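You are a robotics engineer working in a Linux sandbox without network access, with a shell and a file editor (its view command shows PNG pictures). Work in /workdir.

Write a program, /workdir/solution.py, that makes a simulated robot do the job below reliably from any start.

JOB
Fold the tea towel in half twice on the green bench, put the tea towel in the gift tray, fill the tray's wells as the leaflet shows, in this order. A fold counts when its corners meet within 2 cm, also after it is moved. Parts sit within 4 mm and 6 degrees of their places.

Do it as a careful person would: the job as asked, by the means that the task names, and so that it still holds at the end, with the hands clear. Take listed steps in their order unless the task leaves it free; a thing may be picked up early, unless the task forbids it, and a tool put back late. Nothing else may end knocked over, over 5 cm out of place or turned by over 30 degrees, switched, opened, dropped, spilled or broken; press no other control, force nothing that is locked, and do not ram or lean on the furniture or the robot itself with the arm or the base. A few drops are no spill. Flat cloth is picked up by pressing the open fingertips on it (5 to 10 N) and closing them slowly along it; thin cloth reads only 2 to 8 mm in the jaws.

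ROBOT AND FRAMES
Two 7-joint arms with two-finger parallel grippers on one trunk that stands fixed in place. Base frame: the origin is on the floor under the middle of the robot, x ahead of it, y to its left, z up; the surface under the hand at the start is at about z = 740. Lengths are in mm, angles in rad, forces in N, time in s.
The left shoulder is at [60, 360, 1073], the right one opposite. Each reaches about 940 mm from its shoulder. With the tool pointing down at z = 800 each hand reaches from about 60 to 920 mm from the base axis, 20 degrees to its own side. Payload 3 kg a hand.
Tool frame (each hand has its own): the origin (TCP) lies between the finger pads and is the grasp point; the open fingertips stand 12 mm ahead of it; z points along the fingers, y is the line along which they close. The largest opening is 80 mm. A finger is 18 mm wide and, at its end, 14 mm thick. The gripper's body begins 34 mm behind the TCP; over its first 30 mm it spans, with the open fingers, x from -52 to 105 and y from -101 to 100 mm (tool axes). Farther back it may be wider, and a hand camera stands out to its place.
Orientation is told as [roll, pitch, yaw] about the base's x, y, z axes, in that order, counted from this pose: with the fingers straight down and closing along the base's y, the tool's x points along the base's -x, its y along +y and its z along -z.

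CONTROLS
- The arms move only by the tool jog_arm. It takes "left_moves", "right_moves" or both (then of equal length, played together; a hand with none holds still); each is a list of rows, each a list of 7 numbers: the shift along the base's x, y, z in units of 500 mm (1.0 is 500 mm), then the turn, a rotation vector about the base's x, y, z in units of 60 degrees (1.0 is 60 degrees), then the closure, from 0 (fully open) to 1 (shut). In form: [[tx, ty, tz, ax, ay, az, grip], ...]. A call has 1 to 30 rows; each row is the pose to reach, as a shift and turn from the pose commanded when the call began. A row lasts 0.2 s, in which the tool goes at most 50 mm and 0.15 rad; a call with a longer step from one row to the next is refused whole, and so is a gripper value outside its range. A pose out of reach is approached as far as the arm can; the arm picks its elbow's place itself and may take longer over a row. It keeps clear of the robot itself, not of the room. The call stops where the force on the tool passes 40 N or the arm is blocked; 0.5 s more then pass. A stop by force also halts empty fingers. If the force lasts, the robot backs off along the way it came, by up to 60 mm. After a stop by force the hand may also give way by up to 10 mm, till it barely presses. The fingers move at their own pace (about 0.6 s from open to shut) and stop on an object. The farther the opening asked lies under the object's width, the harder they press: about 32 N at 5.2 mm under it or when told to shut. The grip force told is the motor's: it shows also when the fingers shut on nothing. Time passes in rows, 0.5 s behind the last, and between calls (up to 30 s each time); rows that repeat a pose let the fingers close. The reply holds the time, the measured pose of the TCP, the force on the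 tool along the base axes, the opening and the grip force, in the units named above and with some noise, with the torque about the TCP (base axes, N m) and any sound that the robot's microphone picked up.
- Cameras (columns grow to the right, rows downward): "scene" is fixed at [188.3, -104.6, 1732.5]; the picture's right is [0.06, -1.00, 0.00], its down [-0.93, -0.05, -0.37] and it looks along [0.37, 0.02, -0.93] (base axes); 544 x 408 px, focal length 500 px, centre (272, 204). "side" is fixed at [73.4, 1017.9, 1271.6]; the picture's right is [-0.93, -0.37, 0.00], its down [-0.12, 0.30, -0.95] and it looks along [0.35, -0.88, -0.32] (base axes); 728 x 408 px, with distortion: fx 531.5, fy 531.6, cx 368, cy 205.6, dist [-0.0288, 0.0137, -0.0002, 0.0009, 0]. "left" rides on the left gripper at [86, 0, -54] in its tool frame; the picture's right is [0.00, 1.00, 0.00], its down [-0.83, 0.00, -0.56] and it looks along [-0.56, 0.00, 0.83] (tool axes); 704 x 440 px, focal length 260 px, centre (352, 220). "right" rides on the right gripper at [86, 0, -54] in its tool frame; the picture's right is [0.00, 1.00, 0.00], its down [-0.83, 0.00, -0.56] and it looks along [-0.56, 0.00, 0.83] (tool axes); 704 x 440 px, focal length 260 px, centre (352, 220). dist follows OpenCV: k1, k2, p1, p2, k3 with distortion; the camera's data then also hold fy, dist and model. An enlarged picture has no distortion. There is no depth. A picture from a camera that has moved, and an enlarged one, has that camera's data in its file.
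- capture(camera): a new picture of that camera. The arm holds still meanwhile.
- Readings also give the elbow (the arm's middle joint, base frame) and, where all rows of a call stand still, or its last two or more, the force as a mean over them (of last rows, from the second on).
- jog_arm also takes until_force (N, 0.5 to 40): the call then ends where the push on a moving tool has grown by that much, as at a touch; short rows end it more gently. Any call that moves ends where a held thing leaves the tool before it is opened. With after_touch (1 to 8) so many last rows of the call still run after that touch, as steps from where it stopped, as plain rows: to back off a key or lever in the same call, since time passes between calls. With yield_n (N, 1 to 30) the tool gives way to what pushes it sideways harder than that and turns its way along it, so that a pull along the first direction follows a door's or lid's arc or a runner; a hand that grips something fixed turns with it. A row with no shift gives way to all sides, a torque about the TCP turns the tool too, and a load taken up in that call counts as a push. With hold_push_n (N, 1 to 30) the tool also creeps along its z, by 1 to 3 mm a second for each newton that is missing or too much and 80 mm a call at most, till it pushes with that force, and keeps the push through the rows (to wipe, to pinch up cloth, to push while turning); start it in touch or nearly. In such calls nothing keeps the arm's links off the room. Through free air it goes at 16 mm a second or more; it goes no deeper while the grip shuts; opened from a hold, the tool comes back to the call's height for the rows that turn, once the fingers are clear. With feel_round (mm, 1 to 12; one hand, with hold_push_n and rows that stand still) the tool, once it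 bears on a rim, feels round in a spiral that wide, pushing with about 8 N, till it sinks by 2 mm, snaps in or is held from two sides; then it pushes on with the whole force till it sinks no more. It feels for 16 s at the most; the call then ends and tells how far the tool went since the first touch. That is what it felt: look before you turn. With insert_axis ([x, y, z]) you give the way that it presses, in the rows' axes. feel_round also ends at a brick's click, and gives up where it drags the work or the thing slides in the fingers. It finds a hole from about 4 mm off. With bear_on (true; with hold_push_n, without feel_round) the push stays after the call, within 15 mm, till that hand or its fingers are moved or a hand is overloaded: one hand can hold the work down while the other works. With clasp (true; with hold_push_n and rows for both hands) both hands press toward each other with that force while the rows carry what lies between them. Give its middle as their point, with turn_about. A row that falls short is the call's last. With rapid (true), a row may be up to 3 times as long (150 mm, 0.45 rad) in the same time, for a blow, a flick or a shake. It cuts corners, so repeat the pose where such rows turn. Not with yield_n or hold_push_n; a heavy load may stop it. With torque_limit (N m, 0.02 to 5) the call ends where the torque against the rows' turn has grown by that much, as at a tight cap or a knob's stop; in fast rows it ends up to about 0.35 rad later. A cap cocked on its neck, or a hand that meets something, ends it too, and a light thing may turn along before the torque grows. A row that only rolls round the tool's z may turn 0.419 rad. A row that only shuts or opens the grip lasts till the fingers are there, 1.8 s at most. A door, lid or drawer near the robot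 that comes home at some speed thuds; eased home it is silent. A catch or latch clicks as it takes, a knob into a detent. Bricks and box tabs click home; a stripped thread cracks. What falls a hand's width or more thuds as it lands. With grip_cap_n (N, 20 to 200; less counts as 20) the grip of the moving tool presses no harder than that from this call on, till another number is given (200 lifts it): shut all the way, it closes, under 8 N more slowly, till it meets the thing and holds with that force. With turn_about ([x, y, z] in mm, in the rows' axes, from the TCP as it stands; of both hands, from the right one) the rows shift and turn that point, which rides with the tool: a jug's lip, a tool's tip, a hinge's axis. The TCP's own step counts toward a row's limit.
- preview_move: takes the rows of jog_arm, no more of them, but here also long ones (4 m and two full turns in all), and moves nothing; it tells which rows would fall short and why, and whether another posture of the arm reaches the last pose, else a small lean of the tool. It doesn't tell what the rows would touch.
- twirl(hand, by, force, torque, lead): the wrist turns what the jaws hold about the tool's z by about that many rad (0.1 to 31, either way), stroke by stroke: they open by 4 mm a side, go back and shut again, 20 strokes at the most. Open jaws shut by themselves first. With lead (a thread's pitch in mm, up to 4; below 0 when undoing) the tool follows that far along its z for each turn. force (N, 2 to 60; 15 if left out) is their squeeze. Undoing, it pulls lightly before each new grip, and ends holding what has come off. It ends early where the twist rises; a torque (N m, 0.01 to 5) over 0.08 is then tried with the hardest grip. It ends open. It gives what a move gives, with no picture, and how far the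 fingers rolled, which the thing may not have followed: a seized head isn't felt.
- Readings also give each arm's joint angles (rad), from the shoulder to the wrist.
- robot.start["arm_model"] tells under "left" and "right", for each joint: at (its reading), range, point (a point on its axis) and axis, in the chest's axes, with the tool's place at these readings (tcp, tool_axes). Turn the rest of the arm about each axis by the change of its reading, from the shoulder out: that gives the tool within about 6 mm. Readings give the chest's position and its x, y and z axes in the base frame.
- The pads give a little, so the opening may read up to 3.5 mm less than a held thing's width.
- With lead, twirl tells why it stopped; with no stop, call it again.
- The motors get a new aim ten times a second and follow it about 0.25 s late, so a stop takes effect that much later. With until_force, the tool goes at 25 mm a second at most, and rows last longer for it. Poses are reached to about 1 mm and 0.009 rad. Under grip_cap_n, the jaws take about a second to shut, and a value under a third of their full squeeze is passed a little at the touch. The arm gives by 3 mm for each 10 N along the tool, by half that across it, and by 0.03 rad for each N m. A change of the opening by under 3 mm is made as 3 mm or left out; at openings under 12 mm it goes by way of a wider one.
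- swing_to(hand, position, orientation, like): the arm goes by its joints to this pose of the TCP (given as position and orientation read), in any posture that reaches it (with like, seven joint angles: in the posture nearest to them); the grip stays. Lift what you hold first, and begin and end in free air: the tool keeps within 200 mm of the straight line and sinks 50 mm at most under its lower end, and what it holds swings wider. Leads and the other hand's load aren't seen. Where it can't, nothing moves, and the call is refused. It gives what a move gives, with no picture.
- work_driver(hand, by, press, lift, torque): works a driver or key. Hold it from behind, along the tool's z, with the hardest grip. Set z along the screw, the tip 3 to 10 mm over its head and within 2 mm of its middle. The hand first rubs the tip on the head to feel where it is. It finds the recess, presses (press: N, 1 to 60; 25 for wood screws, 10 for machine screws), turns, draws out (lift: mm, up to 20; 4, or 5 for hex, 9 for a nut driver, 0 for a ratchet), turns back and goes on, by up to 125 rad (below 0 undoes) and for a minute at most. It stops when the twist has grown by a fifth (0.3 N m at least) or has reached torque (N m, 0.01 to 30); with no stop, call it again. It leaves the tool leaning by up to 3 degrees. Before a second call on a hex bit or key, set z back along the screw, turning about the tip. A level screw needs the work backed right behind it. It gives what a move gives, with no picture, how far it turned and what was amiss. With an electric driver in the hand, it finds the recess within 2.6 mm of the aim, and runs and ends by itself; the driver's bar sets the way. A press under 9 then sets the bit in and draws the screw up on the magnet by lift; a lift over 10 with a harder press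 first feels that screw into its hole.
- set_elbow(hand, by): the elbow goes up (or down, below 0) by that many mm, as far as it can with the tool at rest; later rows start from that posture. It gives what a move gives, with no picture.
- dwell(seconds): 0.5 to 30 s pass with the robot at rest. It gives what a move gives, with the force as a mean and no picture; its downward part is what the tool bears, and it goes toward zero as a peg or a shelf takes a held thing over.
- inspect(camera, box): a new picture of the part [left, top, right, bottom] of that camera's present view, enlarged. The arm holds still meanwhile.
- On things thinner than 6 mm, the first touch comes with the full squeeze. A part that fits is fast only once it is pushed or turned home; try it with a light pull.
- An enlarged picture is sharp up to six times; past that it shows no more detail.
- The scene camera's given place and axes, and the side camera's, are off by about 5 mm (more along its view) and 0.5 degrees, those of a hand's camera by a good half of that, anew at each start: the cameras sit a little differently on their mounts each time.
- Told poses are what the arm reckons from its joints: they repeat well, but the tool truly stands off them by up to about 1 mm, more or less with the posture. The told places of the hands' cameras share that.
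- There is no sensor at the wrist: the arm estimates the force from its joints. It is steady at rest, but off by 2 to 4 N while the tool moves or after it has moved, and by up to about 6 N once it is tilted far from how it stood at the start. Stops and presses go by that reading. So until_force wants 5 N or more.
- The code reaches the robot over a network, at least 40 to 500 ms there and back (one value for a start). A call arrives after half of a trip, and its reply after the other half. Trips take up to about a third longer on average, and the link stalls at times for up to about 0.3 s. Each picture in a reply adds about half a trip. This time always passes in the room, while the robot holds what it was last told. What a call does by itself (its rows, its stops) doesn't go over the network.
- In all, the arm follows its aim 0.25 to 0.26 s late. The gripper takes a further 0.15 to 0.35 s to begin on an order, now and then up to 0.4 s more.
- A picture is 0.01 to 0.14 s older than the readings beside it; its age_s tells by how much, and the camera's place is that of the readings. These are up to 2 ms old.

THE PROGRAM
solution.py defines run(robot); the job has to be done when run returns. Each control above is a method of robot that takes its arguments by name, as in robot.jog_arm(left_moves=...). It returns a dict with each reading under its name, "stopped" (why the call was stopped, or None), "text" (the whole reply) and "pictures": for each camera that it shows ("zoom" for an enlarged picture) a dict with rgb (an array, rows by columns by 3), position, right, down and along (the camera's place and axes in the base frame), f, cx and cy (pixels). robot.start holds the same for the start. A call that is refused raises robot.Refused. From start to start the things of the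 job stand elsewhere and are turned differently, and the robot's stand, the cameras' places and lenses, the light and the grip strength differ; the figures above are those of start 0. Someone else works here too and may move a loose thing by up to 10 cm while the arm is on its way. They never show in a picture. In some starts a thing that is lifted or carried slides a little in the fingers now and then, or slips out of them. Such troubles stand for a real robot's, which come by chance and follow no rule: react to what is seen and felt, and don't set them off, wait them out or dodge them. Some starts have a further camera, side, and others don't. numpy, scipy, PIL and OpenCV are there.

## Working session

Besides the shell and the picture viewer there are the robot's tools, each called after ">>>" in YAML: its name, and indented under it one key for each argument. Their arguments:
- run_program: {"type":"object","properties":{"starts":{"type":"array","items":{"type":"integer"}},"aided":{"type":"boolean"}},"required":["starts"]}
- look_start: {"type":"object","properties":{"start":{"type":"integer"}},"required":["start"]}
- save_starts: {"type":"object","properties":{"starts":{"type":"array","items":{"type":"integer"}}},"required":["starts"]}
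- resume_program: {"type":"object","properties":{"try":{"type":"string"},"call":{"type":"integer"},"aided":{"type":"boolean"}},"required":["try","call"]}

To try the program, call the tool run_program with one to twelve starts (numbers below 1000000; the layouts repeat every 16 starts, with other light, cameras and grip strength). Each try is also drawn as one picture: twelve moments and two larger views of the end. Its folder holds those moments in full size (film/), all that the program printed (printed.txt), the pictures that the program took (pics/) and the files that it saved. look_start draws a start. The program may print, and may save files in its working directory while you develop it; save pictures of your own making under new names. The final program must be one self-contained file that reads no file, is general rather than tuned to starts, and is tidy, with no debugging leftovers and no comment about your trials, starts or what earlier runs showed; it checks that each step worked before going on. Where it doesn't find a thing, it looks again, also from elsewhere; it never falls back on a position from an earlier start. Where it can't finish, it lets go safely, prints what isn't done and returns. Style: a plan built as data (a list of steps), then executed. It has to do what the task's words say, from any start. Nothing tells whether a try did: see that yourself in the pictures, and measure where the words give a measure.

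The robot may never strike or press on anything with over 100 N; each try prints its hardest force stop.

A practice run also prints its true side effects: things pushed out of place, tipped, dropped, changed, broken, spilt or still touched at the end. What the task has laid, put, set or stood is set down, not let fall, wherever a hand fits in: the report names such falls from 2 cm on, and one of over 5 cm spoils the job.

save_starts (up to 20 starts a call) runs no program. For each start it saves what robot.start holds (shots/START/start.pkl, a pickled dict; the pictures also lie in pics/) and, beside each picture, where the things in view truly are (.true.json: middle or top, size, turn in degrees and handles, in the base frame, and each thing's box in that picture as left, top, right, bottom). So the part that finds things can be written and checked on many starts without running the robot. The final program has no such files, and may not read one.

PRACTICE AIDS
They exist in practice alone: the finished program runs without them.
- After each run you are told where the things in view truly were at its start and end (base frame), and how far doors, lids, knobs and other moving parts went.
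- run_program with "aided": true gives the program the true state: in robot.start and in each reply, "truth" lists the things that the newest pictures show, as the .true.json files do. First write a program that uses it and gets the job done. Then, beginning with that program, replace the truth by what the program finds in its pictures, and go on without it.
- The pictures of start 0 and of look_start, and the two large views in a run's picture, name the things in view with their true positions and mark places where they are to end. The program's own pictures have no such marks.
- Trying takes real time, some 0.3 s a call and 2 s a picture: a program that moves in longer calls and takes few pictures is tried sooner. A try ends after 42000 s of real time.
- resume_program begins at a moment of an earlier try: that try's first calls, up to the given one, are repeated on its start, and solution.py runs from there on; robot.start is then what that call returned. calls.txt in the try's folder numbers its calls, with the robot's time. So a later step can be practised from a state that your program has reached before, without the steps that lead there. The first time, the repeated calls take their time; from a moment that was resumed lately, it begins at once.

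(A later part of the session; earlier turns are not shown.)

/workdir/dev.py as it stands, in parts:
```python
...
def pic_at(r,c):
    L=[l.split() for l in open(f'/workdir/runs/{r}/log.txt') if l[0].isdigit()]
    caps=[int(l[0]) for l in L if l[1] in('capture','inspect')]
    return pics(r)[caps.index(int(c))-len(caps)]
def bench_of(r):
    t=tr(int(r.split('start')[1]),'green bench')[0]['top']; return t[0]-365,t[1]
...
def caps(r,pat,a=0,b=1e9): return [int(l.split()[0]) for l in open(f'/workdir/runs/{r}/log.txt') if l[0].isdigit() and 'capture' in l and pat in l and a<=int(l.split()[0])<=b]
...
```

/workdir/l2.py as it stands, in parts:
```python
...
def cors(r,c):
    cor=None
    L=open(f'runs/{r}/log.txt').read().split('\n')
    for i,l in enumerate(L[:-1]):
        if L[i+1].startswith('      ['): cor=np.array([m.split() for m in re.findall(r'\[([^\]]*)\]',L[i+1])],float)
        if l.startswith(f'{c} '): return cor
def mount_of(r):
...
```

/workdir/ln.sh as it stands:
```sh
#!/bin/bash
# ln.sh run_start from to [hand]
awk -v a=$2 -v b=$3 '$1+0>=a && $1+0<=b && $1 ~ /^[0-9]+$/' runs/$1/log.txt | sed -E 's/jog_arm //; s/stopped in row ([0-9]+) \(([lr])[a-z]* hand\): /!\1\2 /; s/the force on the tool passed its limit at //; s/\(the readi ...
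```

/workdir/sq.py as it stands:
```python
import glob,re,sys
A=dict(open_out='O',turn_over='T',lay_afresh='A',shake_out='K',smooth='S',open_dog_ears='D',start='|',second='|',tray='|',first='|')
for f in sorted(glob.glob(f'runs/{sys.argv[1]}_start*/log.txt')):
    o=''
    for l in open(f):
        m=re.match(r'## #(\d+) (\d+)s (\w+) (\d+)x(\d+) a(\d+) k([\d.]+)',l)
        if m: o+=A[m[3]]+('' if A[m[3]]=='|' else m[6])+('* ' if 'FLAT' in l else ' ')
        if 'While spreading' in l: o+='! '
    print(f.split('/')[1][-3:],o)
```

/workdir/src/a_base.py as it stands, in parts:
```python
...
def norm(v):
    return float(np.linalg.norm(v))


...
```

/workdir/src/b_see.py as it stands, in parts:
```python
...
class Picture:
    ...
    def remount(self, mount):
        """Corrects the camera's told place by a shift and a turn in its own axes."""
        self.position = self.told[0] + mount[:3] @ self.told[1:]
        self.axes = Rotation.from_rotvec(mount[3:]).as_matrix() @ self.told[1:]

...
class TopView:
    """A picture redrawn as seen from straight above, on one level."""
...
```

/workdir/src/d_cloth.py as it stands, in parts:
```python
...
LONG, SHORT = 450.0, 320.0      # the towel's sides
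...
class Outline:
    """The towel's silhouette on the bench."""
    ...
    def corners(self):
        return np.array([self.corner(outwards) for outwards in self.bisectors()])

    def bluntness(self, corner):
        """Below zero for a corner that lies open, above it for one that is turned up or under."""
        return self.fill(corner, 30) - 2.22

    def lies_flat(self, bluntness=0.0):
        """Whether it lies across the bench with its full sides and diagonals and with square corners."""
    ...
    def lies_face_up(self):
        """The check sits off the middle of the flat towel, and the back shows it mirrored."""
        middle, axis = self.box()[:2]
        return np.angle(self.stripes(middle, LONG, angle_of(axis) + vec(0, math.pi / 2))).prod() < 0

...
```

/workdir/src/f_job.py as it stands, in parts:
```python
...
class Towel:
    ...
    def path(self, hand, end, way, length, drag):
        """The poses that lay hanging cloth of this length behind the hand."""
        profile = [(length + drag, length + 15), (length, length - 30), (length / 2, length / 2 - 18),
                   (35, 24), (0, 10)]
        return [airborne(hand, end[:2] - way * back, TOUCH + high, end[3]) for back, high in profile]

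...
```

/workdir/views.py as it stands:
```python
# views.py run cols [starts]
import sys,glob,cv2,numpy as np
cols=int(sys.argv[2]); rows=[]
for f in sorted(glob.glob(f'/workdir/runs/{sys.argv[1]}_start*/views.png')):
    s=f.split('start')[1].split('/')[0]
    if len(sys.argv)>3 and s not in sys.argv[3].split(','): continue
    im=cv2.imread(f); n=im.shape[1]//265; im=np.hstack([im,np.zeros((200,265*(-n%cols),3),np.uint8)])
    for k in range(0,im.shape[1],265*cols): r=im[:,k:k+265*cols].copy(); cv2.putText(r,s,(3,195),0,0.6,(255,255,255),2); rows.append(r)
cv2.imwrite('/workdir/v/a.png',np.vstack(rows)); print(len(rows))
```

```bash
cd /workdir; ./ln.sh 165_start154 366 393 r | cut -c1-230; echo; ./ln.sh 165_start161 312 330 r | cut -c1-230;  ./ln.sh 165_start161 352 365 r | cut -c1-230; echo; python sq.py 165 | cut -c1-700
```

```text
366 capture fill_well>take_stock>survey
367 take_stock>survey>travel t=874  | r [409 -152 1099] F[-1 -1 0] w80.1 J0.8,-0.6,-0.2,-0.5,-2.2
368 capture fill_well>take_stock>survey
369 take_stock>survey>travel t=878  | r [620 68 1100] F[-1 0 1] w80.1 J0.9,0.3,-0.2,-0.3,-2.3
370 capture fill_well>take_stock>survey
371 take_stock>survey>travel t=880  | r [620 -152 1100] F[1 0 -1] w80.1 J0.7,-0.0,-0.3,-0.3,-2.6
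372 capture fill_well>take_stock>survey
373 take_stock>survey>travel t=883  | r [620 -373 1100] F[0 0 2] w80.1 J0.6,-0.2,-0.6,-0.2,-3.0
374 capture fill_well>take_stock>survey
375 swing_to survey>untwist>swing t=887  | r [620 -372 1100] F[-0 -0 0] w80.1 J0.4,-0.2,-0.4,-0.1,-3.1
376 seat>pinpoint>travel t=892  | r [506 -300 1019] F[0 0 0] w80.1 J0.1,-0.3,0.0,-0.0,-0.4
377 seat>pinpoint>travel t=895  | r [480 -282 940] F[0 -2 2] w80.1 J0.1,-0.1,0.1,0.0,0.2
378 capture fill_well>seat>pinpoint
379 bring>pinpoint>travel t=898  | r [491 -469 898] F[-0 0 2] w64.9 J-0.1,0.0,-0.1,0.0,-0.3
380 capture seat>bring>pinpoint
381 fill_well>seat>bring t=900  | r [491 -467 832] F[-0 -0 2] w64.9 J-0.2,0.2,0.1,1.2,-1.3
382 fill_well>seat>bring t=902  | r [491 -467 799] F[2 -2 1] w64.9 J-0.4,0.4,0.3,1.5,-1.7
383 seat>bring>set_jaws t=904  | r [491 -467 799] F[1 -2 1] w42.2 J-0.4,0.4,0.3,1.5,-1.7
384 fill_well>seat>bring t=908  | r [484 -282 846] F[-2 -1 0] w42.2 J-0.1,0.3,0.5,2.2,-1.9
385 fill_well>seat t=909  | r [484 -282 839] F[0 -0 1] w42.2 J-0.0,0.3,0.4,2.2,-1.8
386 fill_well>seat>lower t=912 !11r touch| r [485 -282 803] F[-0 -1 2] w42.2 J0.4,0.4,0.1,2.1,-1.6
387 seat>release>set_jaws t=913  | r [485 -282 803] F[-0 -2 1] w65.3 J0.4,0.4,0.0,2.1,-1.6
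388 fill_well>seat>release t=914  | r [483 -282 873] F[0 0 0] w65.3 J-0.3,0.3,0.7,2.3,-2.0
389 take_stock>survey>travel t=916  | r [483 -281 872] F[1 1 1] w65.3 J-0.3,0.3,0.7,2.3,-2.0
390 take_stock>survey>travel t=918  | r [484 -282 978] F[0 -1 3] w80.1 J-0.5,0.1,0.8,2.9,-2.6 REACH right hand out of reach, approached as far as the arm can: row 3 (row 3: joint 5, 6 at its end (1 is
391 let_go>rest>travel t=920  | r [484 -282 978] F[1 -0 3] w80.1 J-0.5,0.1,0.8,2.9,-2.6
392 let_go>rest>travel t=921  | r [484 -282 989] F[2 1 1] w80.1 J-0.8,0.1,1.1,2.9,-2.6 REACH right hand out of reach, approached as far as the arm can: row 1 (row 1: joint 5, 6 at its end (1 is at the
393 let_go>rest>travel t=922  | r [484 -282 1000] F[-2 0 -0] w80.1 J-1.3,0.0,1.5,2.9,-2.6 REACH right hand out of reach, approached as far as the arm can: row 2 (row 2: joint 5, 6 at its end (1 is at 

312 seat>pinpoint>travel t=693  | r [531 -331 940] F[-1 -1 0] w79.8 J0.0,-0.0,0.0,-0.0,0.1
313 capture fill_well>seat>pinpoint
314 bring>pinpoint>travel t=696  | r [391 -518 898] F[-2 -0 1] w64.7 J-0.2,-0.2,-0.3,-0.1,-0.3
315 capture seat>bring>pinpoint
316 fill_well>seat>bring t=699  | r [392 -518 831] F[-0 0 0] w64.7 J1.5,-0.2,-2.0,0.3,-0.7
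317 fill_well>seat>bring t=701  | r [391 -519 798] F[-2 -2 2] w64.7 J1.9,-0.4,-2.3,0.4,-0.9
318 seat>bring>set_jaws t=703  | r [391 -519 798] F[-2 -2 2] w42.0 J1.9,-0.4,-2.3,0.4,-0.9
319 fill_well>seat>bring t=708  | r [533 -331 846] F[-2 -1 0] w42.0 J2.6,-0.5,-2.3,1.9,-1.8
320 fill_well>seat t=708  | r [533 -332 839] F[-2 -2 0] w42.0 J2.6,-0.5,-2.3,1.9,-1.8
321 fill_well>seat>lower t=710 !4r touch| r [534 -332 831] F[-2 -1 2] w42.0 J2.6,-0.6,-2.3,1.9,-1.7
322 fill_well>seat>lower t=711 !3r touch| r [533 -332 831] F[-2 -1 1] w42.0 J2.6,-0.6,-2.3,1.8,-1.7
323 fill_well>seat t=728 !5r it sank and bears again, or is held from two sides| r [537 -327 819] F[-2 -0 -1] w41.7 J2.6,-0.6,-2.3,1.8,-1.7
324 let_go>put_back t=732  | r [392 -519 818] F[0 -2 0] w41.7 J1.7,-0.3,-2.0,0.9,-1.3
325 let_go>put_back>lower t=733 !4r touch| r [392 -519 807] F[-2 -1 4] w42.0 J1.7,-0.4,-2.0,0.9,-1.3
326 let_go>put_back>lower t=734 !2r touch| r [392 -518 807] F[-1 -1 2] w42.0 J1.7,-0.4,-2.1,0.9,-1.3
327 put_back>release>set_jaws t=736  | r [392 -518 807] F[-1 -1 0] w65.0 J1.7,-0.4,-2.1,0.9,-1.3
328 let_go>put_back>release t=737  | r [392 -518 877] F[-0 -1 1] w65.0 J1.7,0.3,-1.9,1.4,-1.4
329 let_go>put_down>let_go t=738  | r [392 -518 877] F[-1 -0 1] w65.0 J1.7,0.3,-1.9,1.4,-1.4
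330 put_down>let_go>set_jaws t=739  | r [392 -518 877] F[-1 -0 1] w79.8 J1.7,0.3,-1.9,1.4,-1.4
352 swing_to pinpoint>untwist>swing t=785  | r [340 -510 899] F[-1 -1 -1] w65.0 J0.1,-0.4,-0.7,-0.4,-1.0
353 capture seat>bring>pinpoint
354 fill_well>seat>bring t=787  | r [344 -510 830] F[-0 -1 -0] w65.0 J0.8,-0.3,-1.5,-0.0,-1.5
355 fill_well>seat>bring t=789  | r [344 -509 799] F[-1 -1 -0] w65.0 J1.3,-0.3,-2.0,0.0,-1.6
356 seat>bring>set_jaws t=791  | r [344 -509 799] F[-1 -1 -0] w42.0 J1.3,-0.3,-2.0,0.0,-1.6
357 fill_well>seat>bring t=797  | r [519 -326 847] F[-1 -0 0] w42.0 J2.6,-0.5,-2.3,1.9,-1.7
358 fill_well>seat t=798  | r [519 -326 838] F[-1 1 1] w42.0 J2.6,-0.5,-2.3,1.9,-1.6
359 fill_well>seat>lower t=801 !11r touch| r [519 -326 802] F[-3 0 1] w42.0 J2.7,-0.6,-2.4,1.6,-1.4
360 seat>release>set_jaws t=802  | r [519 -326 802] F[-3 0 1] w65.0 J2.7,-0.6,-2.4,1.6,-1.4
361 fill_well>seat>release t=803  | r [518 -326 873] F[-1 -1 1] w65.0 J2.5,-0.5,-2.1,2.0,-1.8
362 take_stock>survey>travel t=805  | r [518 -326 872] F[-1 -1 1] w65.0 J2.5,-0.5,-2.1,2.0,-1.8
363 take_stock>survey>travel t=806  | r [518 -327 956] F[-2 -1 0] w80.1 J2.8,-0.2,-2.7,2.8,-2.6 REACH right hand out of reach, approached as far as the arm can: row 3 (row 3: joint 1, 6 at its end (1 
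364 let_go>rest>travel t=808  | r [518 -327 956] F[-2 -1 0] w80.1 J2.8,-0.2,-2.7,2.8,-2.6
365 let_go>rest>travel t=809  | r [516 -328 964] F[-1 -2 0] w80.1 J2.8,-0.2,-2.6,2.8,-2.6 REACH right hand out of reach, approached as far as the arm can: row 1 (row 1: joint 1, 5, 6 at its end (1 is 

152 | O91 A104* | K19 K19 O93 A103 S102* T78 A104 S104 T78 A104 T78 A104 S104 | K17 
153 | O93 A102* | K27 O90 A102* T76 A103* | K21 K25 K20 K23 O90 
154 | O98 A104* 
156 | O80 T65 O87 T66 D68 A103* T78 A103 S103 T76 A103* T77 A103 
157 | O76 A101 S102* | K19 O54 O97 A103* | K18 K16 O77 
158 | O88 A103 S104 T78 A104* T79 A104 S104 
159 | O39 O25 O84 A101 S101 T77 A104* T78 A104* | K16 O24 
161 | O88 A105* 
162 | O98 A105* T79 A105* 
163 | O98 A105* T79 A106* 
164 | O89 A92 S92 A93 S92 T69 O89 A102 S102 T78 A103* | K37 O83 
167 | O87 A103* T78 A104* 
```

```bash
cd /workdir; grep -E '^##' runs/165_start164/log.txt | cut -d' ' -f2- | cut -c1-130 | sed -n 1,45p; ./ln.sh 165_start164 248 264 r | cut -c1-150; python views.py 165 7 164,156
```

```text
#45 91s  lower pocket flask -0.7 up7
#68 140s  lower tea tin 0.0 up7
#89 188s  lower copper cup -0.2 up7
#107 226s start 304x202 a30 k3.1 N356 F359 R121 L131 z[7,0,0,0] 
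#116 254s  gath [53]
#120 270s  diag h428
#126 288s  gath [58]
#126 288s  pleats [4.4, 2.9]
#130 302s  diag 462
#146 344s  gath [72]
#152 363s  diag h447
#162 387s  gath [56]
#162 387s  pleats [3.4, 3.9]
#166 402s  diag 494
#181 440s  gath [61]
#187 458s  diag h489
#193 475s  gath [66]
#193 475s  pleats [3.1, 2.6]
#197 489s  diag 503
#212 517s  gath [65]
#214 520s  pleats [2.6, 3.1]
#217 533s  diag 400
#226 550s open_out 447x320 a89 k2.0 N99 F7 R10 L2 z[0,0,0,5] 
#233 568s  gath [46, 46]
#245 599s lay_afresh 437x328 a92 k3.0 N91 F10 R24 L-6 z[0,0,0,1] 
#258 621s Could not spread the towel: the towel is nowhere to be seen.
#264 634s smooth 436x327 a92 k3.0 N88 F12 R24 L-5 z[0,0,0,1] 
#271 652s  gath [46, 46]
#284 692s lay_afresh 443x327 a93 k2.9 N92 F4 R22 L-6 z[0,0,0,2] 
#296 715s smooth 438x327 a92 k2.9 N88 F10 R22 L-5 z[0,0,0,2] 
#302 734s  gath [54, 54]
#302 734s  pleats [3.1, 6.2]
#310 754s turn_over 413x249 a69 k2.1 N92 F94 R160 L171 z[2,3,3,2] 
#318 786s  gath [64]
#322 803s  diag h368
#332 831s  gath [58]
#337 848s  diag h423
#343 862s  gath [58]
#343 862s  pleats [4.4, 3.1]
#346 875s  diag 440
#361 911s  gath [59]
#366 928s  diag h480
#372 942s  gath [56]
#372 942s  pleats [3.4, 2.9]
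#375 954s  diag 507
248 capture iron>close_look>outline
249 smooth>iron>travel t=606  | r [310 156 764] F[1 -4 3] w0.0 J1.0,0.6,0.1,-0.1,1.2
250 spread>smooth>iron t=608  | r [296 142 756] F[0 -3 3] w0.0 J1.0,0.6,0.1,-0.1,1.2
251 iron>press>touch_down t=610 !5l touch| r [297 142 755] F[-2 -1 6] w0.0 J1.0,0.6,0.1,-0.1,1.2
252 iron>press>touch_down t=611  | r [297 142 755] F[0 -2 10] w0.0 J1.0,0.6,0.1,-0.1,1.2
253 smooth>iron>press t=613  | r [288 133 755] F[1 -2 7] w0.0 J1.0,0.6,0.1,-0.1,1.2
254 smooth>iron>rise t=616 !2l 54 N | r [287 132 758] F[-2 -3 2] w0.0 J1.0,0.6,0.1,-0.1,1.2
255 find>overview>travel t=619  | r [288 132 837] F[-2 -2 2] w80.1 J1.0,0.4,0.1,-0.1,1.2 REACH left hand out of reach, approached as far as the arm ca
256 find>overview>travel t=620  | r [288 133 870] F[-1 -2 2] w80.1 J1.0,0.3,0.1,-0.1,1.2 REACH left hand out of reach, approached as far as the arm ca
257 find>overview>travel t=620  | r [288 132 896] F[-2 -1 1] w80.1 J1.0,0.2,0.1,-0.1,1.2 REACH left hand out of reach, approached as far as the arm ca
258 find>overview>travel t=621  | r [288 132 916] F[-2 -2 -1] w80.1 J1.0,0.2,0.1,-0.0,1.2 REACH left hand out of reach, approached as far as the arm c
259 let_go>rest>travel t=622  | r [288 132 916] F[-2 -2 -0] w80.1 J1.0,0.2,0.1,-0.0,1.2 REACH left hand out of reach, approached as far as the arm can
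260 let_go>rest>travel t=626  | r [420 -330 1080] F[-1 -1 2] w80.1 J0.5,-0.7,-0.4,-0.3,0.3
261 let_go>rest>travel t=627  | r [420 -330 1080] F[-1 -1 2] w80.1 J0.5,-0.6,-0.4,-0.3,0.3 REACH left hand out of reach, approached as far as the arm 
262 swing_to let_go>rest>swing t=630  | r [420 -330 1080] F[0 -3 2] w80.1 J0.5,-0.6,-0.4,-0.3,0.3
263 find>overview>travel t=634  | r [340 244 1106] F[-1 -2 2] w80.1 J1.0,0.4,0.1,-0.0,1.2
264 capture find>overview>outline
6
```

View /workdir/v/a.png

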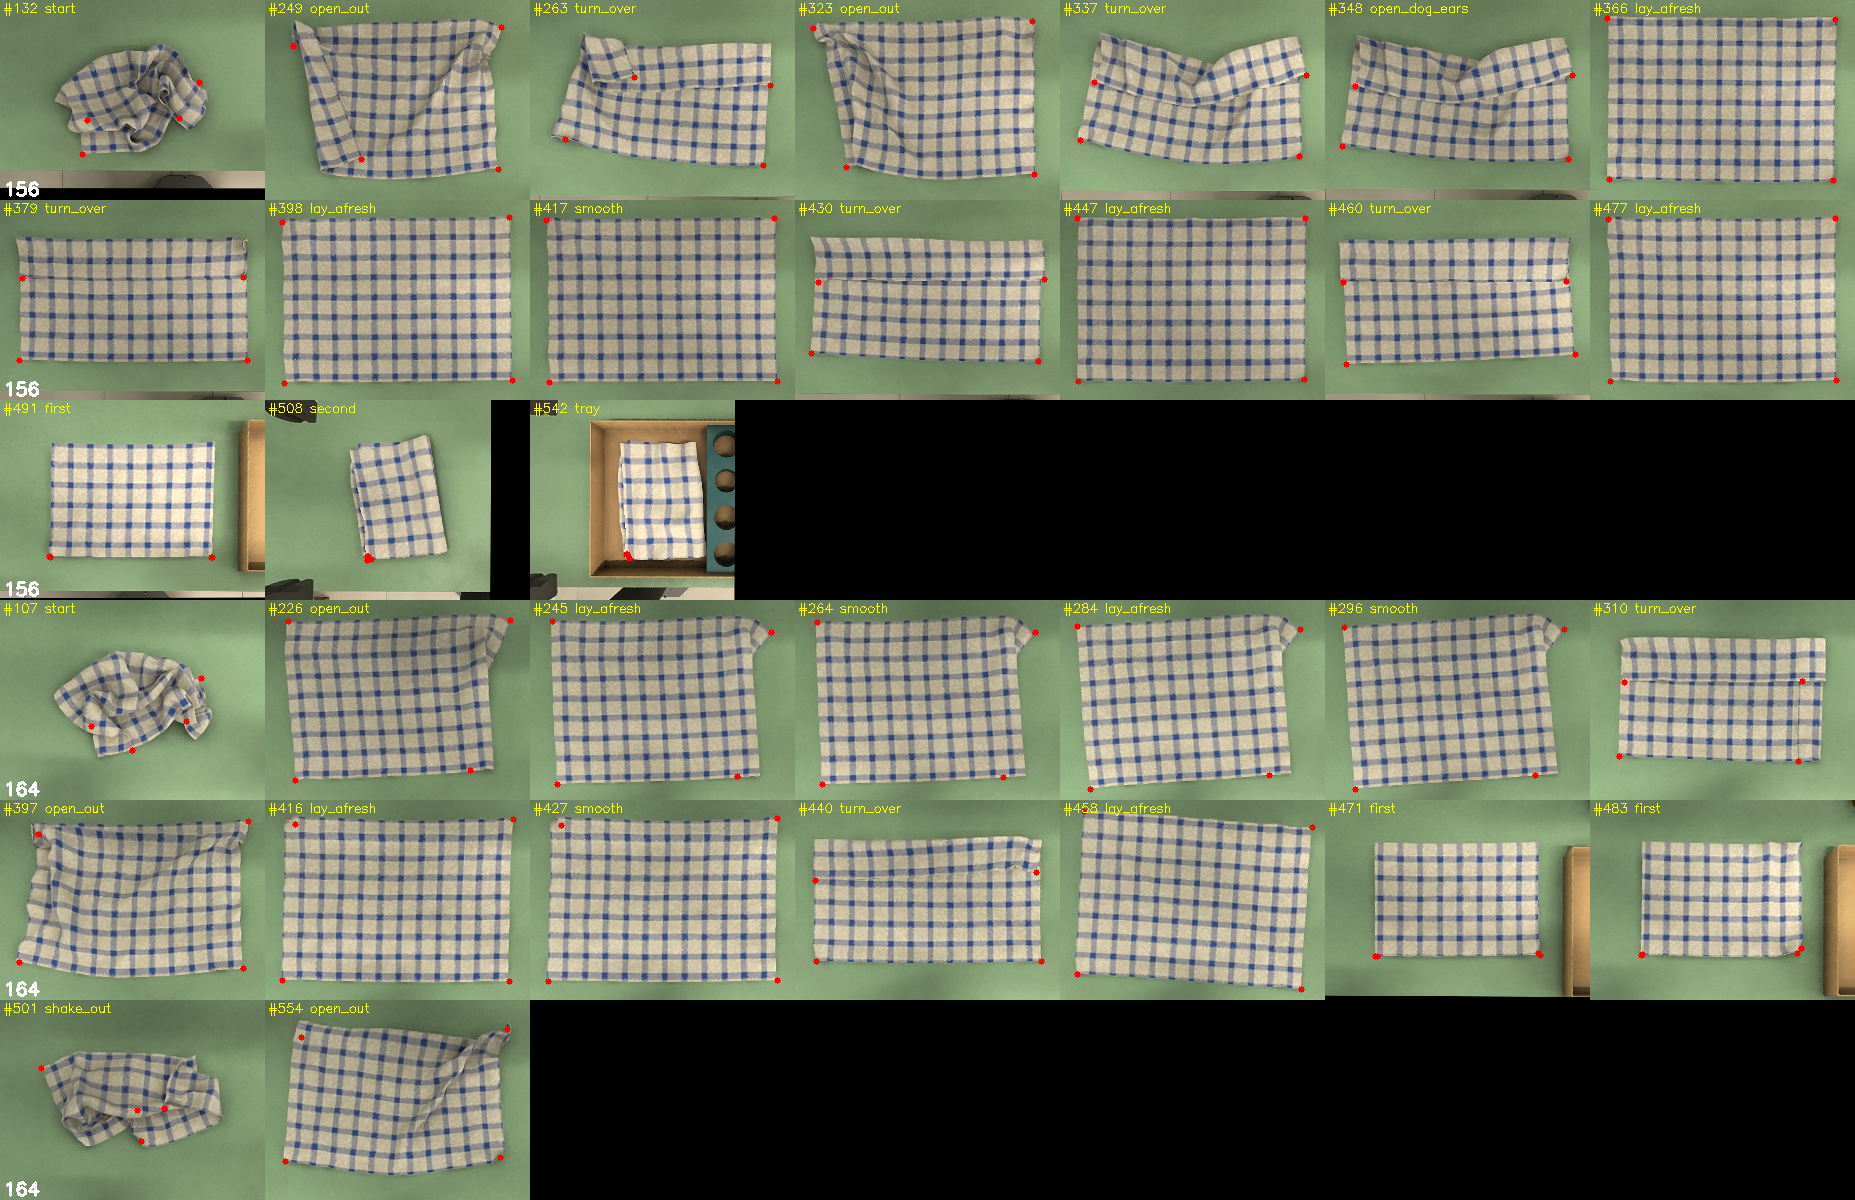

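```bash
cd /workdir; ./ln.sh 165_start164 245 256 l | cut -c1-170; ./ln.sh 165_start164 285 296 l | cut -c1-170; grep -hE '^[0-9]+ .* [0-9]+ N' runs/165_start*/log.txt | cut -c1-330; cat > l4.py <<'E'
from l2 import *
for s in 152,153,156,157,158,159,164:
    r=f'165_start{s}'; near,by=bench_of(r); mt=mount_of(r)
    for c in caps(r,'find>overview'):
        p=P(pic_at(r,c)); p.remount(mt); o=Outline(TopView(p,(near-20,by-640),(near+428,by+660),742,1.5))
        if o.area<0.99*LONG*SHORT: continue
        k=o.corners(); q=cors(r,c); q=q[[np.argmin(np.linalg.norm(q[:,:2]-x,axis=1)) for x in k]]
        sd=lambda k:(np.linalg.norm(k[:,:2]-np.roll(k[:,:2],-1,0),axis=1)-(450,320,450,320)).round().astype(int)
        print(s,c,'flat' if o.lies_flat() else '----','up' if o.lies_face_up() else '--',sd(k),round(np.linalg.norm(k[:2]-k[2:],axis=1).mean()-552.2),np.round([o.bluntness(x) for x in k],2),'true',sd(q),q[:,2]-740)
E
python l4.py
```

```text
245 capture find>overview>outline
246 iron>close_look>travel t=602  | l [302 536 885] F[-2 -1 -0] w79.8 J-0.6,-0.3,-0.0,-0.0,-0.6 
247 capture iron>close_look>outline
248 capture iron>close_look>outline
249 smooth>iron>travel t=606  | l [294 517 764] F[0 -1 -0] w0.0 J-0.6,0.2,0.0,0.0,-0.6 
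250 spread>smooth>iron t=608  | l [280 531 756] F[-0 -0 1] w0.0 J-0.7,0.3,0.0,0.0,-0.7 
251 iron>press>touch_down t=610 !5l touch| l [280 531 754] F[-1 -0 2] w0.0 J-0.7,0.3,0.0,0.0,-0.7 
252 iron>press>touch_down t=611  | l [280 531 754] F[-1 -1 2] w0.0 J-0.7,0.3,0.0,0.0,-0.7 
253 smooth>iron>press t=613  | l [272 539 753] F[4 -2 23] w0.0 J-0.7,0.3,0.0,-0.0,-0.7 
254 smooth>iron>rise t=616 !2l 54 N | l [270 540 755] F[-2 -1 1] w0.0 J-0.7,0.3,0.0,-0.0,-0.7 
255 find>overview>travel t=619  | l [271 541 794] F[-2 0 -0] w79.3 J-1.4,0.1,0.6,-0.5,-0.4  REACH left hand out of reach, approached as far as the arm can: row 2 (row 2: 
256 find>overview>travel t=620  | l [271 541 794] F[0 0 -1] w79.3 J-1.4,0.1,0.6,-0.5,-0.4  REACH left hand out of reach, approached as far as the arm can: row 1 (row 1: j
285 iron>close_look>travel t=695  | l [293 525 885] F[-1 0 0] w80.1 J-0.6,-0.3,-0.0,-0.0,-0.6 
286 capture iron>close_look>outline
287 capture iron>close_look>outline
288 smooth>iron>travel t=701  | l [287 507 763] F[0 0 1] w0.0 J-2.2,-0.6,2.1,1.7,-1.7 
289 spread>smooth>iron t=702  | l [272 520 757] F[-1 -1 -2] w0.0 J-2.2,-0.7,2.1,1.7,-1.8 
290 iron>press>touch_down t=704 !5l touch| l [272 520 754] F[-1 0 -1] w0.0 J-2.2,-0.7,2.1,1.8,-1.8 
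291 iron>press>touch_down t=706  | l [272 520 754] F[-1 0 -1] w0.0 J-2.2,-0.7,2.1,1.8,-1.8 
292 smooth>iron>press t=708  | l [263 528 754] F[2 -3 0] w0.0 J-2.3,-0.7,2.1,1.8,-1.9 
293 smooth>iron>rise t=709  | l [263 528 802] F[1 -1 -1] w0.0 J-2.0,-0.6,1.7,1.2,-1.5 
294 find>overview>travel t=713  | l [380 660 1079] F[-0 -1 -2] w79.8 J-1.4,-0.4,0.6,0.3,-1.0 
295 swing_to overview>untwist>swing t=715  | l [380 660 1080] F[0 -2 1] w79.8 J-0.7,-0.3,-0.0,-0.0,-0.7 
296 capture find>overview>outline
352 jog_arm take_hold>pleat>press t=846 stopped in row 3 (left hand): the force on the tool passed its limit at 56 N (the readings are from after the stop); the commanded pose is now the measured one | l [390 537 754] F[1 1 1] w35.8 J-0.5,0.4,-0.0,0.1,-2.2 | r [365 146 754] F[0 -0 1] w36.0 J1.2,0.7,-0.1,0.2,-0.6
384 jog_arm take_hold>pleat>press t=933 stopped in row 2 (left hand): the force on the tool passed its limit at 53 N (the readings are from after the stop); the commanded pose is now the measured one | l [371 522 754] F[-0 -1 5] w45.8 J-0.4,0.3,0.0,0.3,-2.3 | r [368 126 754] F[0 -1 -1] w45.6 J1.2,0.7,-0.2,0.3,-0.7
422 jog_arm take_hold>pleat>press t=1018 stopped in row 3 (left hand): the force on the tool passed its limit at 55 N (the readings are from after the stop); the commanded pose is now the measured one | l [452 496 755] F[2 0 2] w43.7 J-0.3,0.4,-0.0,-0.0,-1.9 | r [451 102 754] F[-1 -1 2] w34.0 J0.6,0.7,0.2,-0.3,-0.5
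437 jog_arm take_hold>pleat>press t=1058 stopped in row 6 (left hand): the force on the tool passed its limit at 58 N (the readings are from after the stop); the commanded pose is now the measured one | l [405 490 754] F[-1 -3 15] w8.7 J-0.3,0.3,-0.0,0.2,-2.0 | r [421 96 754] F[-0 -2 3] w7.4 J0.8,0.7,0.1,-0.2,-0.6
231 jog_arm take_hold>pleat>press t=563 stopped in row 3 (left hand): the force on the tool passed its limit at 55 N (the readings are from after the stop); the commanded pose is now the measured one | l [382 508 754] F[-3 -2 12] w35.6 J-0.4,0.3,-0.0,0.1,-2.1 | r [397 170 755] F[-1 -3 3] w35.9 J0.9,0.8,0.1,-0.2,-0.5
254 jog_arm smooth>iron>rise t=616 stopped in row 2 (left hand): the force on the tool passed its limit at 54 N (the readings are from after the stop); the commanded pose is now the measured one | l [270 540 755] F[-2 -1 1] w0.0 J-0.7,0.3,0.0,-0.0,-0.7 | r [287 132 758] F[-2 -3 2] w0.0 J1.0,0.6,0.1,-0.1,1.2
269 jog_arm take_hold>pleat>press t=647 stopped in row 3 (left hand): the force on the tool passed its limit at 54 N (the readings are from after the stop); the commanded pose is now the measured one | l [304 506 754] F[1 -1 3] w36.4 J-0.6,0.3,0.2,0.3,-2.3 | r [316 160 756] F[-0 -2 2] w35.9 J0.9,0.7,0.2,-0.2,-0.3
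300 jog_arm take_hold>pleat>press t=726 stopped in row 3 (left hand): the force on the tool passed its limit at 65 N (the readings are from after the stop); the commanded pose is now the measured one | l [339 508 755] F[-1 -1 0] w41.1 J-0.5,0.3,0.0,0.2,-2.2 | r [363 149 756] F[-2 -2 2] w41.3 J0.8,0.7,0.2,-0.3,-0.4
250 jog_arm take_hold>pleat>press t=701 stopped in row 6 (left hand): the force on the tool passed its limit at 48 N (the readings are from after the stop); the commanded pose is now the measured one | l [364 521 754] F[1 1 0] w6.9 J-0.4,0.3,-0.0,0.4,-2.4 | r [367 128 754] F[-1 1 1] w6.3 J0.9,0.6,0.1,-0.2,-0.4
152 218 flat up [ 1  5 -1  7] 4 [-0.23 -0.31 -0.52 -0.15] true [5 7 3 7] [5. 1. 5. 1.]
152 348 ---- -- [ -4   8  -4 -11] -4 [ 0.38 -0.25 -0.66  0.08] true [-4  5 -6 -8] [18.  1.  9.  1.]
152 367 flat -- [-2  6  3 -4] 1 [-0.05 -0.26 -0.63 -0.01] true [ 0  4  0 -2] [15.  1. 10.  1.]
152 397 ---- up [-1  6  4 -3] 2 [-0.16 -0.17 -0.57  0.13] true [3 7 4 2] [5. 1. 6. 1.]
152 415 ---- up [ 2  6  6 -1] 5 [-0.28 -0.17 -0.69  0.1 ] true [6 6 5 2] [6. 1. 7. 1.]
152 445 ---- -- [-3  8  7 -4] 3 [ 0.13 -0.21 -0.6  -0.16] true [-3  6  6  0] [17.  1.  9.  1.]
152 476 ---- up [ 1  5  4 -2] 3 [-0.24 -0.24 -0.61  0.2 ] true [5 6 4 3] [4. 1. 5. 1.]
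152 486 ---- up [ 4  5  5 -1] 4 [-0.29 -0.22 -0.65  0.  ] true [8 6 4 3] [4. 1. 6. 1.]
153 225 flat up [-5 -2 -3  3] -3 [-0.27 -0.33 -0.16 -0.3 ] true [3 1 3 7] [1. 1. 3. 5.]
153 400 flat -- [-3 -4 -1 -1] -3 [-0.24 -0.39 -0.12 -0.18] true [0 1 2 3] [1. 8. 4. 3.]
153 431 flat up [-5  0  0  5] 0 [-0.31 -0.1  -0.12 -0.38] true [1 6 3 5] [ 1.  1.  2. 10.]
156 366 flat -- [-2  0  3  3] 1 [-0.1  -0.23 -0.35 -0.27] true [-2  3  5  2] [10. 10.  3. 10.]
156 398 flat up [-3  0 -6  2] -3 [-0.31 -0.28 -0.04 -0.08] true [5 2 5 6] [1. 1. 1. 1.]
156 417 flat up [ 0  1 -3  2] -1 [-0.37 -0.3  -0.09 -0.04] true [6 4 6 7] [1. 1. 1. 1.]
156 447 flat -- [1 0 0 0] 0 [-0.17 -0.23 -0.19 -0.34] true [2 6 6 3] [10.  7.  1.  3.]
156 477 flat up [-6  1 -4 -1] -4 [-0.21 -0.31 -0.04 -0.01] true [2 4 5 4] [1. 1. 1. 1.]
157 195 ---- up [-53  -4  -4   0] -25 [-0.3   0.49 -0.1  -0.05] true [-85 -24   2   5] [1. 2. 1. 1.]
157 214 flat up [ 3 -2 -3  1] 0 [-0.33 -0.3  -0.23 -0.06] true [6 4 2 7] [1. 4. 1. 1.]
157 405 flat up [-2 -1  3  0] 0 [-0.28 -0.02 -0.25 -0.27] true [3 2 6 5] [1. 1. 4. 1.]
158 224 ---- up [1 3 1 2] 2 [-0.29 -0.28 -0.45  0.08] true [6 6 5 6] [1. 1. 4. 1.]
158 243 ---- up [2 7 5 2] 5 [-0.22 -0.22 -0.59  0.04] true [9 8 7 7] [1. 1. 5. 1.]
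158 274 flat -- [-3  1  1  0] -1 [-0.05 -0.18 -0.21 -0.23] true [3 7 9 5] [9. 1. 1. 1.]
158 305 ---- up [1 7 3 3] 4 [-0.3  -0.22 -0.55  0.05] true [6 8 3 6] [1. 1. 7. 1.]
158 323 ---- up [2 8 5 3] 6 [-0.2  -0.22 -0.69  0.06] true [8 7 4 7] [1. 1. 8. 1.]
159 399 ---- up [-22   1   0  -3] -9 [-0.19 -0.12 -0.19 -0.16] true [-33   5   8   3] [1. 1. 1. 1.]
159 418 ---- up [-17  -1  -2   0] -8 [-0.22 -0.16 -0.11 -0.18] true [-30   3   4   4] [1. 1. 1. 1.]
159 451 flat -- [-3  7  6  8] 6 [-0.21 -0.32 -0.55 -0.36] true [3 3 2 7] [ 4.  1. 11. 10.]
159 482 flat up [-2  2  2 -1] 1 [-0.2  -0.06 -0.29 -0.04] true [2 5 7 5] [1. 1. 3. 1.]
164 416 ---- -- [-3 -4 -5  0] -4 [-0.16 -0.23  0.48 -0.18] true [  3  -8 -15   5] [ 1.  1. 11.  2.]
164 427 ---- -- [ 3 -4 -8  0] -3 [-0.29 -0.19  0.49 -0.16] true [  8  -7 -18   4] [ 1.  1. 11.  2.]
164 458 flat up [-4  2  2  0] 0 [-0.36 -0.14 -0.33 -0.35] true [0 7 7 5] [6. 1. 1. 2.]
```

```bash
cd /workdir; grep -hE '^[0-9]+ .*passed its limit at [0-9]+ N' runs/1[4-6]?_start*/log.txt | sed -E 's/^[0-9]+ jog_arm ([^ ]*) .*row ([0-9]+) \((left|right).*limit at ([0-9]+) N.*\| l (\[[^]]*\]).* J([^ ]*) \| r (\[[^]]*\]).*/\4 \3 row\2 \1 \5 \6/' | sort -n | tail -60; cat > l4.py <<'E'
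from l2 import *
import multiprocessing
def one(r):
    near,by=bench_of(r); res=[]
    for c in caps(r,'find>overview'):
        p=P(pic_at(r,c))
        try: o=Outline(TopView(p,(near-20,by-640),(near+428,by+660),742,1.5))
        except Trouble: continue
        if not o.lies_flat(1): continue
        k=o.corners(); q=cors(r,c); q=q[[np.argmin(np.linalg.norm(q[:,:2]-x,axis=1)) for x in k]]
        sd=(np.linalg.norm(q[:,:2]-np.roll(q[:,:2],-1,0),axis=1)-(450,320,450,320)).round().astype(int)
        for i,x in enumerate(k):
            if o.bluntness(x)>0: res.append((round(float(o.bluntness(x)),2),'up' if o.lies_face_up() else '--',r[:3]+r[9:],i,int(sd[i]),int(sd[i-1]),int(q[i,2]-740)))
    return res
R=[os.path.basename(d) for n in (157,158,159,162,163,164,165) for d in glob.glob(f'runs/{n}_*')]
res=sorted(sum(multiprocessing.Pool(4).map(one,R),[]))
for f in 'up','--': print(f,'; '.join(' '.join(map(str,x[:1]+x[2:])) for x in res if x[1]==f))
E
python l4.py
```

```text
40 left row4 turn_open>unpleat>press [642 515 752] -0.7,0.8,0.4,-0.5,-1.5
40 left row6 turn_open>unpleat>press [741 466 753] 0.0,0.9,-0.2,0.2,-1.9
40 right row1 rake2>follow [638 -103 761] 0.2,1.3,0.9,-0.8,-2.2
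44 left row7 take_hold>pleat>press [447 454 754] -0.3,0.4,0.0,-0.1,-1.7
46 left row7 take_hold>pleat>press [409 500 754] -0.4,0.4,-0.0,0.0,-1.9
48 left row3 take_hold>pleat>press [357 530 754] -0.5,0.3,0.0,0.3,-2.3
48 left row6 smooth>iron>press [306 556 754] -0.7,0.3,0.0,-0.0,-0.7
48 left row6 take_hold>pleat>press [364 521 754] -0.4,0.3,-0.0,0.4,-2.4
48 left row7 take_hold>pleat>press [401 542 753] -0.2,0.4,-0.1,0.6,-2.5
49 left row3 take_hold>pleat>press [392 533 755] -0.3,0.4,-0.1,0.3,-2.3
51 left row3 take_hold>pleat>press [397 529 754] -0.6,0.4,0.1,-0.4,-1.7
51 left row5 take_hold>pleat>press [400 509 754] -0.6,0.4,0.1,-0.4,-1.7
52 left row6 take_hold>pleat>press [335 480 754] -0.4,0.3,0.1,0.4,-2.0
53 left row2 take_hold>pleat>press [371 522 754] -0.4,0.3,0.0,0.3,-2.3
53 left row3 take_hold>pleat>press [402 505 754] -0.3,0.4,-0.0,0.3,-2.2
53 left row4 take_hold>pleat>press [355 528 754] -0.4,0.3,-0.0,0.6,-2.5
54 left row2 smooth>iron>rise [270 540 755] -0.7,0.3,0.0,-0.0,-0.7
54 left row3 take_hold>pleat>press [304 506 754] -0.6,0.3,0.2,0.3,-2.3
55 left row3 take_hold>pleat>press [363 529 754] -0.4,0.3,-0.0,0.4,-2.4
55 left row3 take_hold>pleat>press [364 544 755] -0.3,0.3,-0.1,0.6,-2.6
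55 left row3 take_hold>pleat>press [382 508 754] -0.4,0.3,-0.0,0.1,-2.1
55 left row3 take_hold>pleat>press [452 496 755] -0.3,0.4,-0.0,-0.0,-1.9
55 left row5 take_hold>pleat>press [350 547 754] -0.5,0.3,0.0,0.2,-2.3
56 left row3 take_hold>pleat>press [341 550 754] -0.6,0.3,-0.0,0.0,-1.7
56 left row3 take_hold>pleat>press [390 537 754] -0.5,0.4,-0.0,0.1,-2.2
56 left row3 take_hold>pleat>press [410 538 754] -0.4,0.4,-0.0,0.2,-2.2
56 left row4 take_hold>pleat>press [407 501 755] -0.4,0.4,0.0,-0.1,-1.8
58 left row6 take_hold>pleat>press [405 490 754] -0.3,0.3,-0.0,0.2,-2.0
59 left row3 take_hold>pleat>press [358 540 755] -0.3,0.3,-0.1,0.7,-2.5
59 left row5 take_hold>pleat>press [383 546 755] -0.5,0.3,-0.0,0.2,-2.2
61 left row3 take_hold>pleat>press [353 521 754] -0.6,0.3,-0.0,-0.6,-1.6
61 left row3 take_hold>pleat>press [458 433 754] -0.3,0.4,0.1,-0.2,-1.6
62 left row4 take_hold>pleat>press [342 540 754] -0.5,0.3,0.0,0.4,-2.4
63 left row3 take_hold>pleat>press [365 524 754] -0.3,0.3,-0.1,0.7,-2.6
65 left row3 take_hold>pleat>press [339 508 755] -0.5,0.3,0.0,0.2,-2.2
66 left row3 take_hold>pleat>press [400 356 755] -0.1,0.3,0.0,-0.2,-1.4
66 left row3 trial [339 541 757] -0.9,0.4,0.5,0.9,-2.9
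67 left row3 take_hold>pleat>press [342 542 755] -0.4,0.3,0.0,0.5,-2.5
70 left row3 take_hold>pleat>press [342 540 755] -0.5,0.3,0.0,0.4,-2.5
70 left row6 turn_open>unpleat>press [645 524 753] -0.3,0.7,0.0,-0.1,-1.8
71 left row3 take_hold>pleat>press [382 509 755] -0.4,0.3,-0.0,0.2,-2.1
up 0.0 165157 1 2 3 1; 0.01 159107 3 5 6 1; 0.01 165152 3 3 4 1; 0.02 159107 3 5 -1 1; 0.03 159107 3 6 5 1; 0.03 163135 3 2 4 1; 0.03 165158 3 6 3 1; 0.04 164144 2 5 6 1; 0.04 165158 3 7 7 1; 0.04 165159 3 5 7 1; 0.06 165152 3 2 5 1; 0.06 165152 3 3 4 1; 0.07 159104 3 7 5 1; 0.07 162116 3 4 8 1; 0.08 162116 1 -4 -5 12; 0.08 164144 2 3 6 1; 0.09 159110 3 -3 -3 11; 0.09 162116 3 5 7 1; 0.09 163135 3 2 0 1; 0.09 163138 3 3 2 1; 0.09 165152 3 2 4 1; 0.09 165158 3 7 4 1; 0.1 165158 3 6 5 1; 0.12 162120 3 5 4 1; 0.12 163138 3 3 5 1; 0.13 162116 3 3 6 1; 0.13 162116 3 3 7 1; 0.14 163138 3 2 3 1; 0.15 162116 3 3 -1 1; 0.15 162120 3 5 1 1; 0.18 162116 3 2 3 1; 0.21 164139 3 4 -4 1; 0.21 164139 3 4 -4 1; 0.32 163131 3 -8 -11 12; 0.39 163131 3 -7 -13 12; 0.65 159107 3 -10 -11 1
-- 0.0 163142 3 6 3 1; 0.0 165152 3 -2 0 1; 0.01 162115 2 5 3 2; 0.01 163140 0 1 -4 17; 0.02 162116 0 -3 3 13; 0.04 162116 0 0 3 12; 0.06 162116 2 8 5 1; 0.07 162116 2 7 7 1; 0.09 162115 2 2 2 2; 0.09 162116 2 6 6 1; 0.11 162116 2 4 4 1; 0.12 162116 2 5 6 1; 0.13 159114 2 1 0 1; 0.13 163135 0 0 -2 12; 0.15 159107 0 2 -3 16; 0.15 162116 2 7 5 1; 0.17 159111 2 -1 5 1; 0.17 165152 0 -3 0 17; 0.18 163140 2 4 -1 1; 0.21 159107 2 -1 6 1; 0.21 159107 2 3 6 1; 0.23 159107 0 -4 -2 16; 0.25 159107 2 4 4 1; 0.26 163128 0 -3 -2 12; 0.3 162123 0 -5 -3 22; 0.39 159104 0 -7 -6 14; 0.41 163128 2 -1 0 1; 0.43 163128 2 1 -1 1
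```

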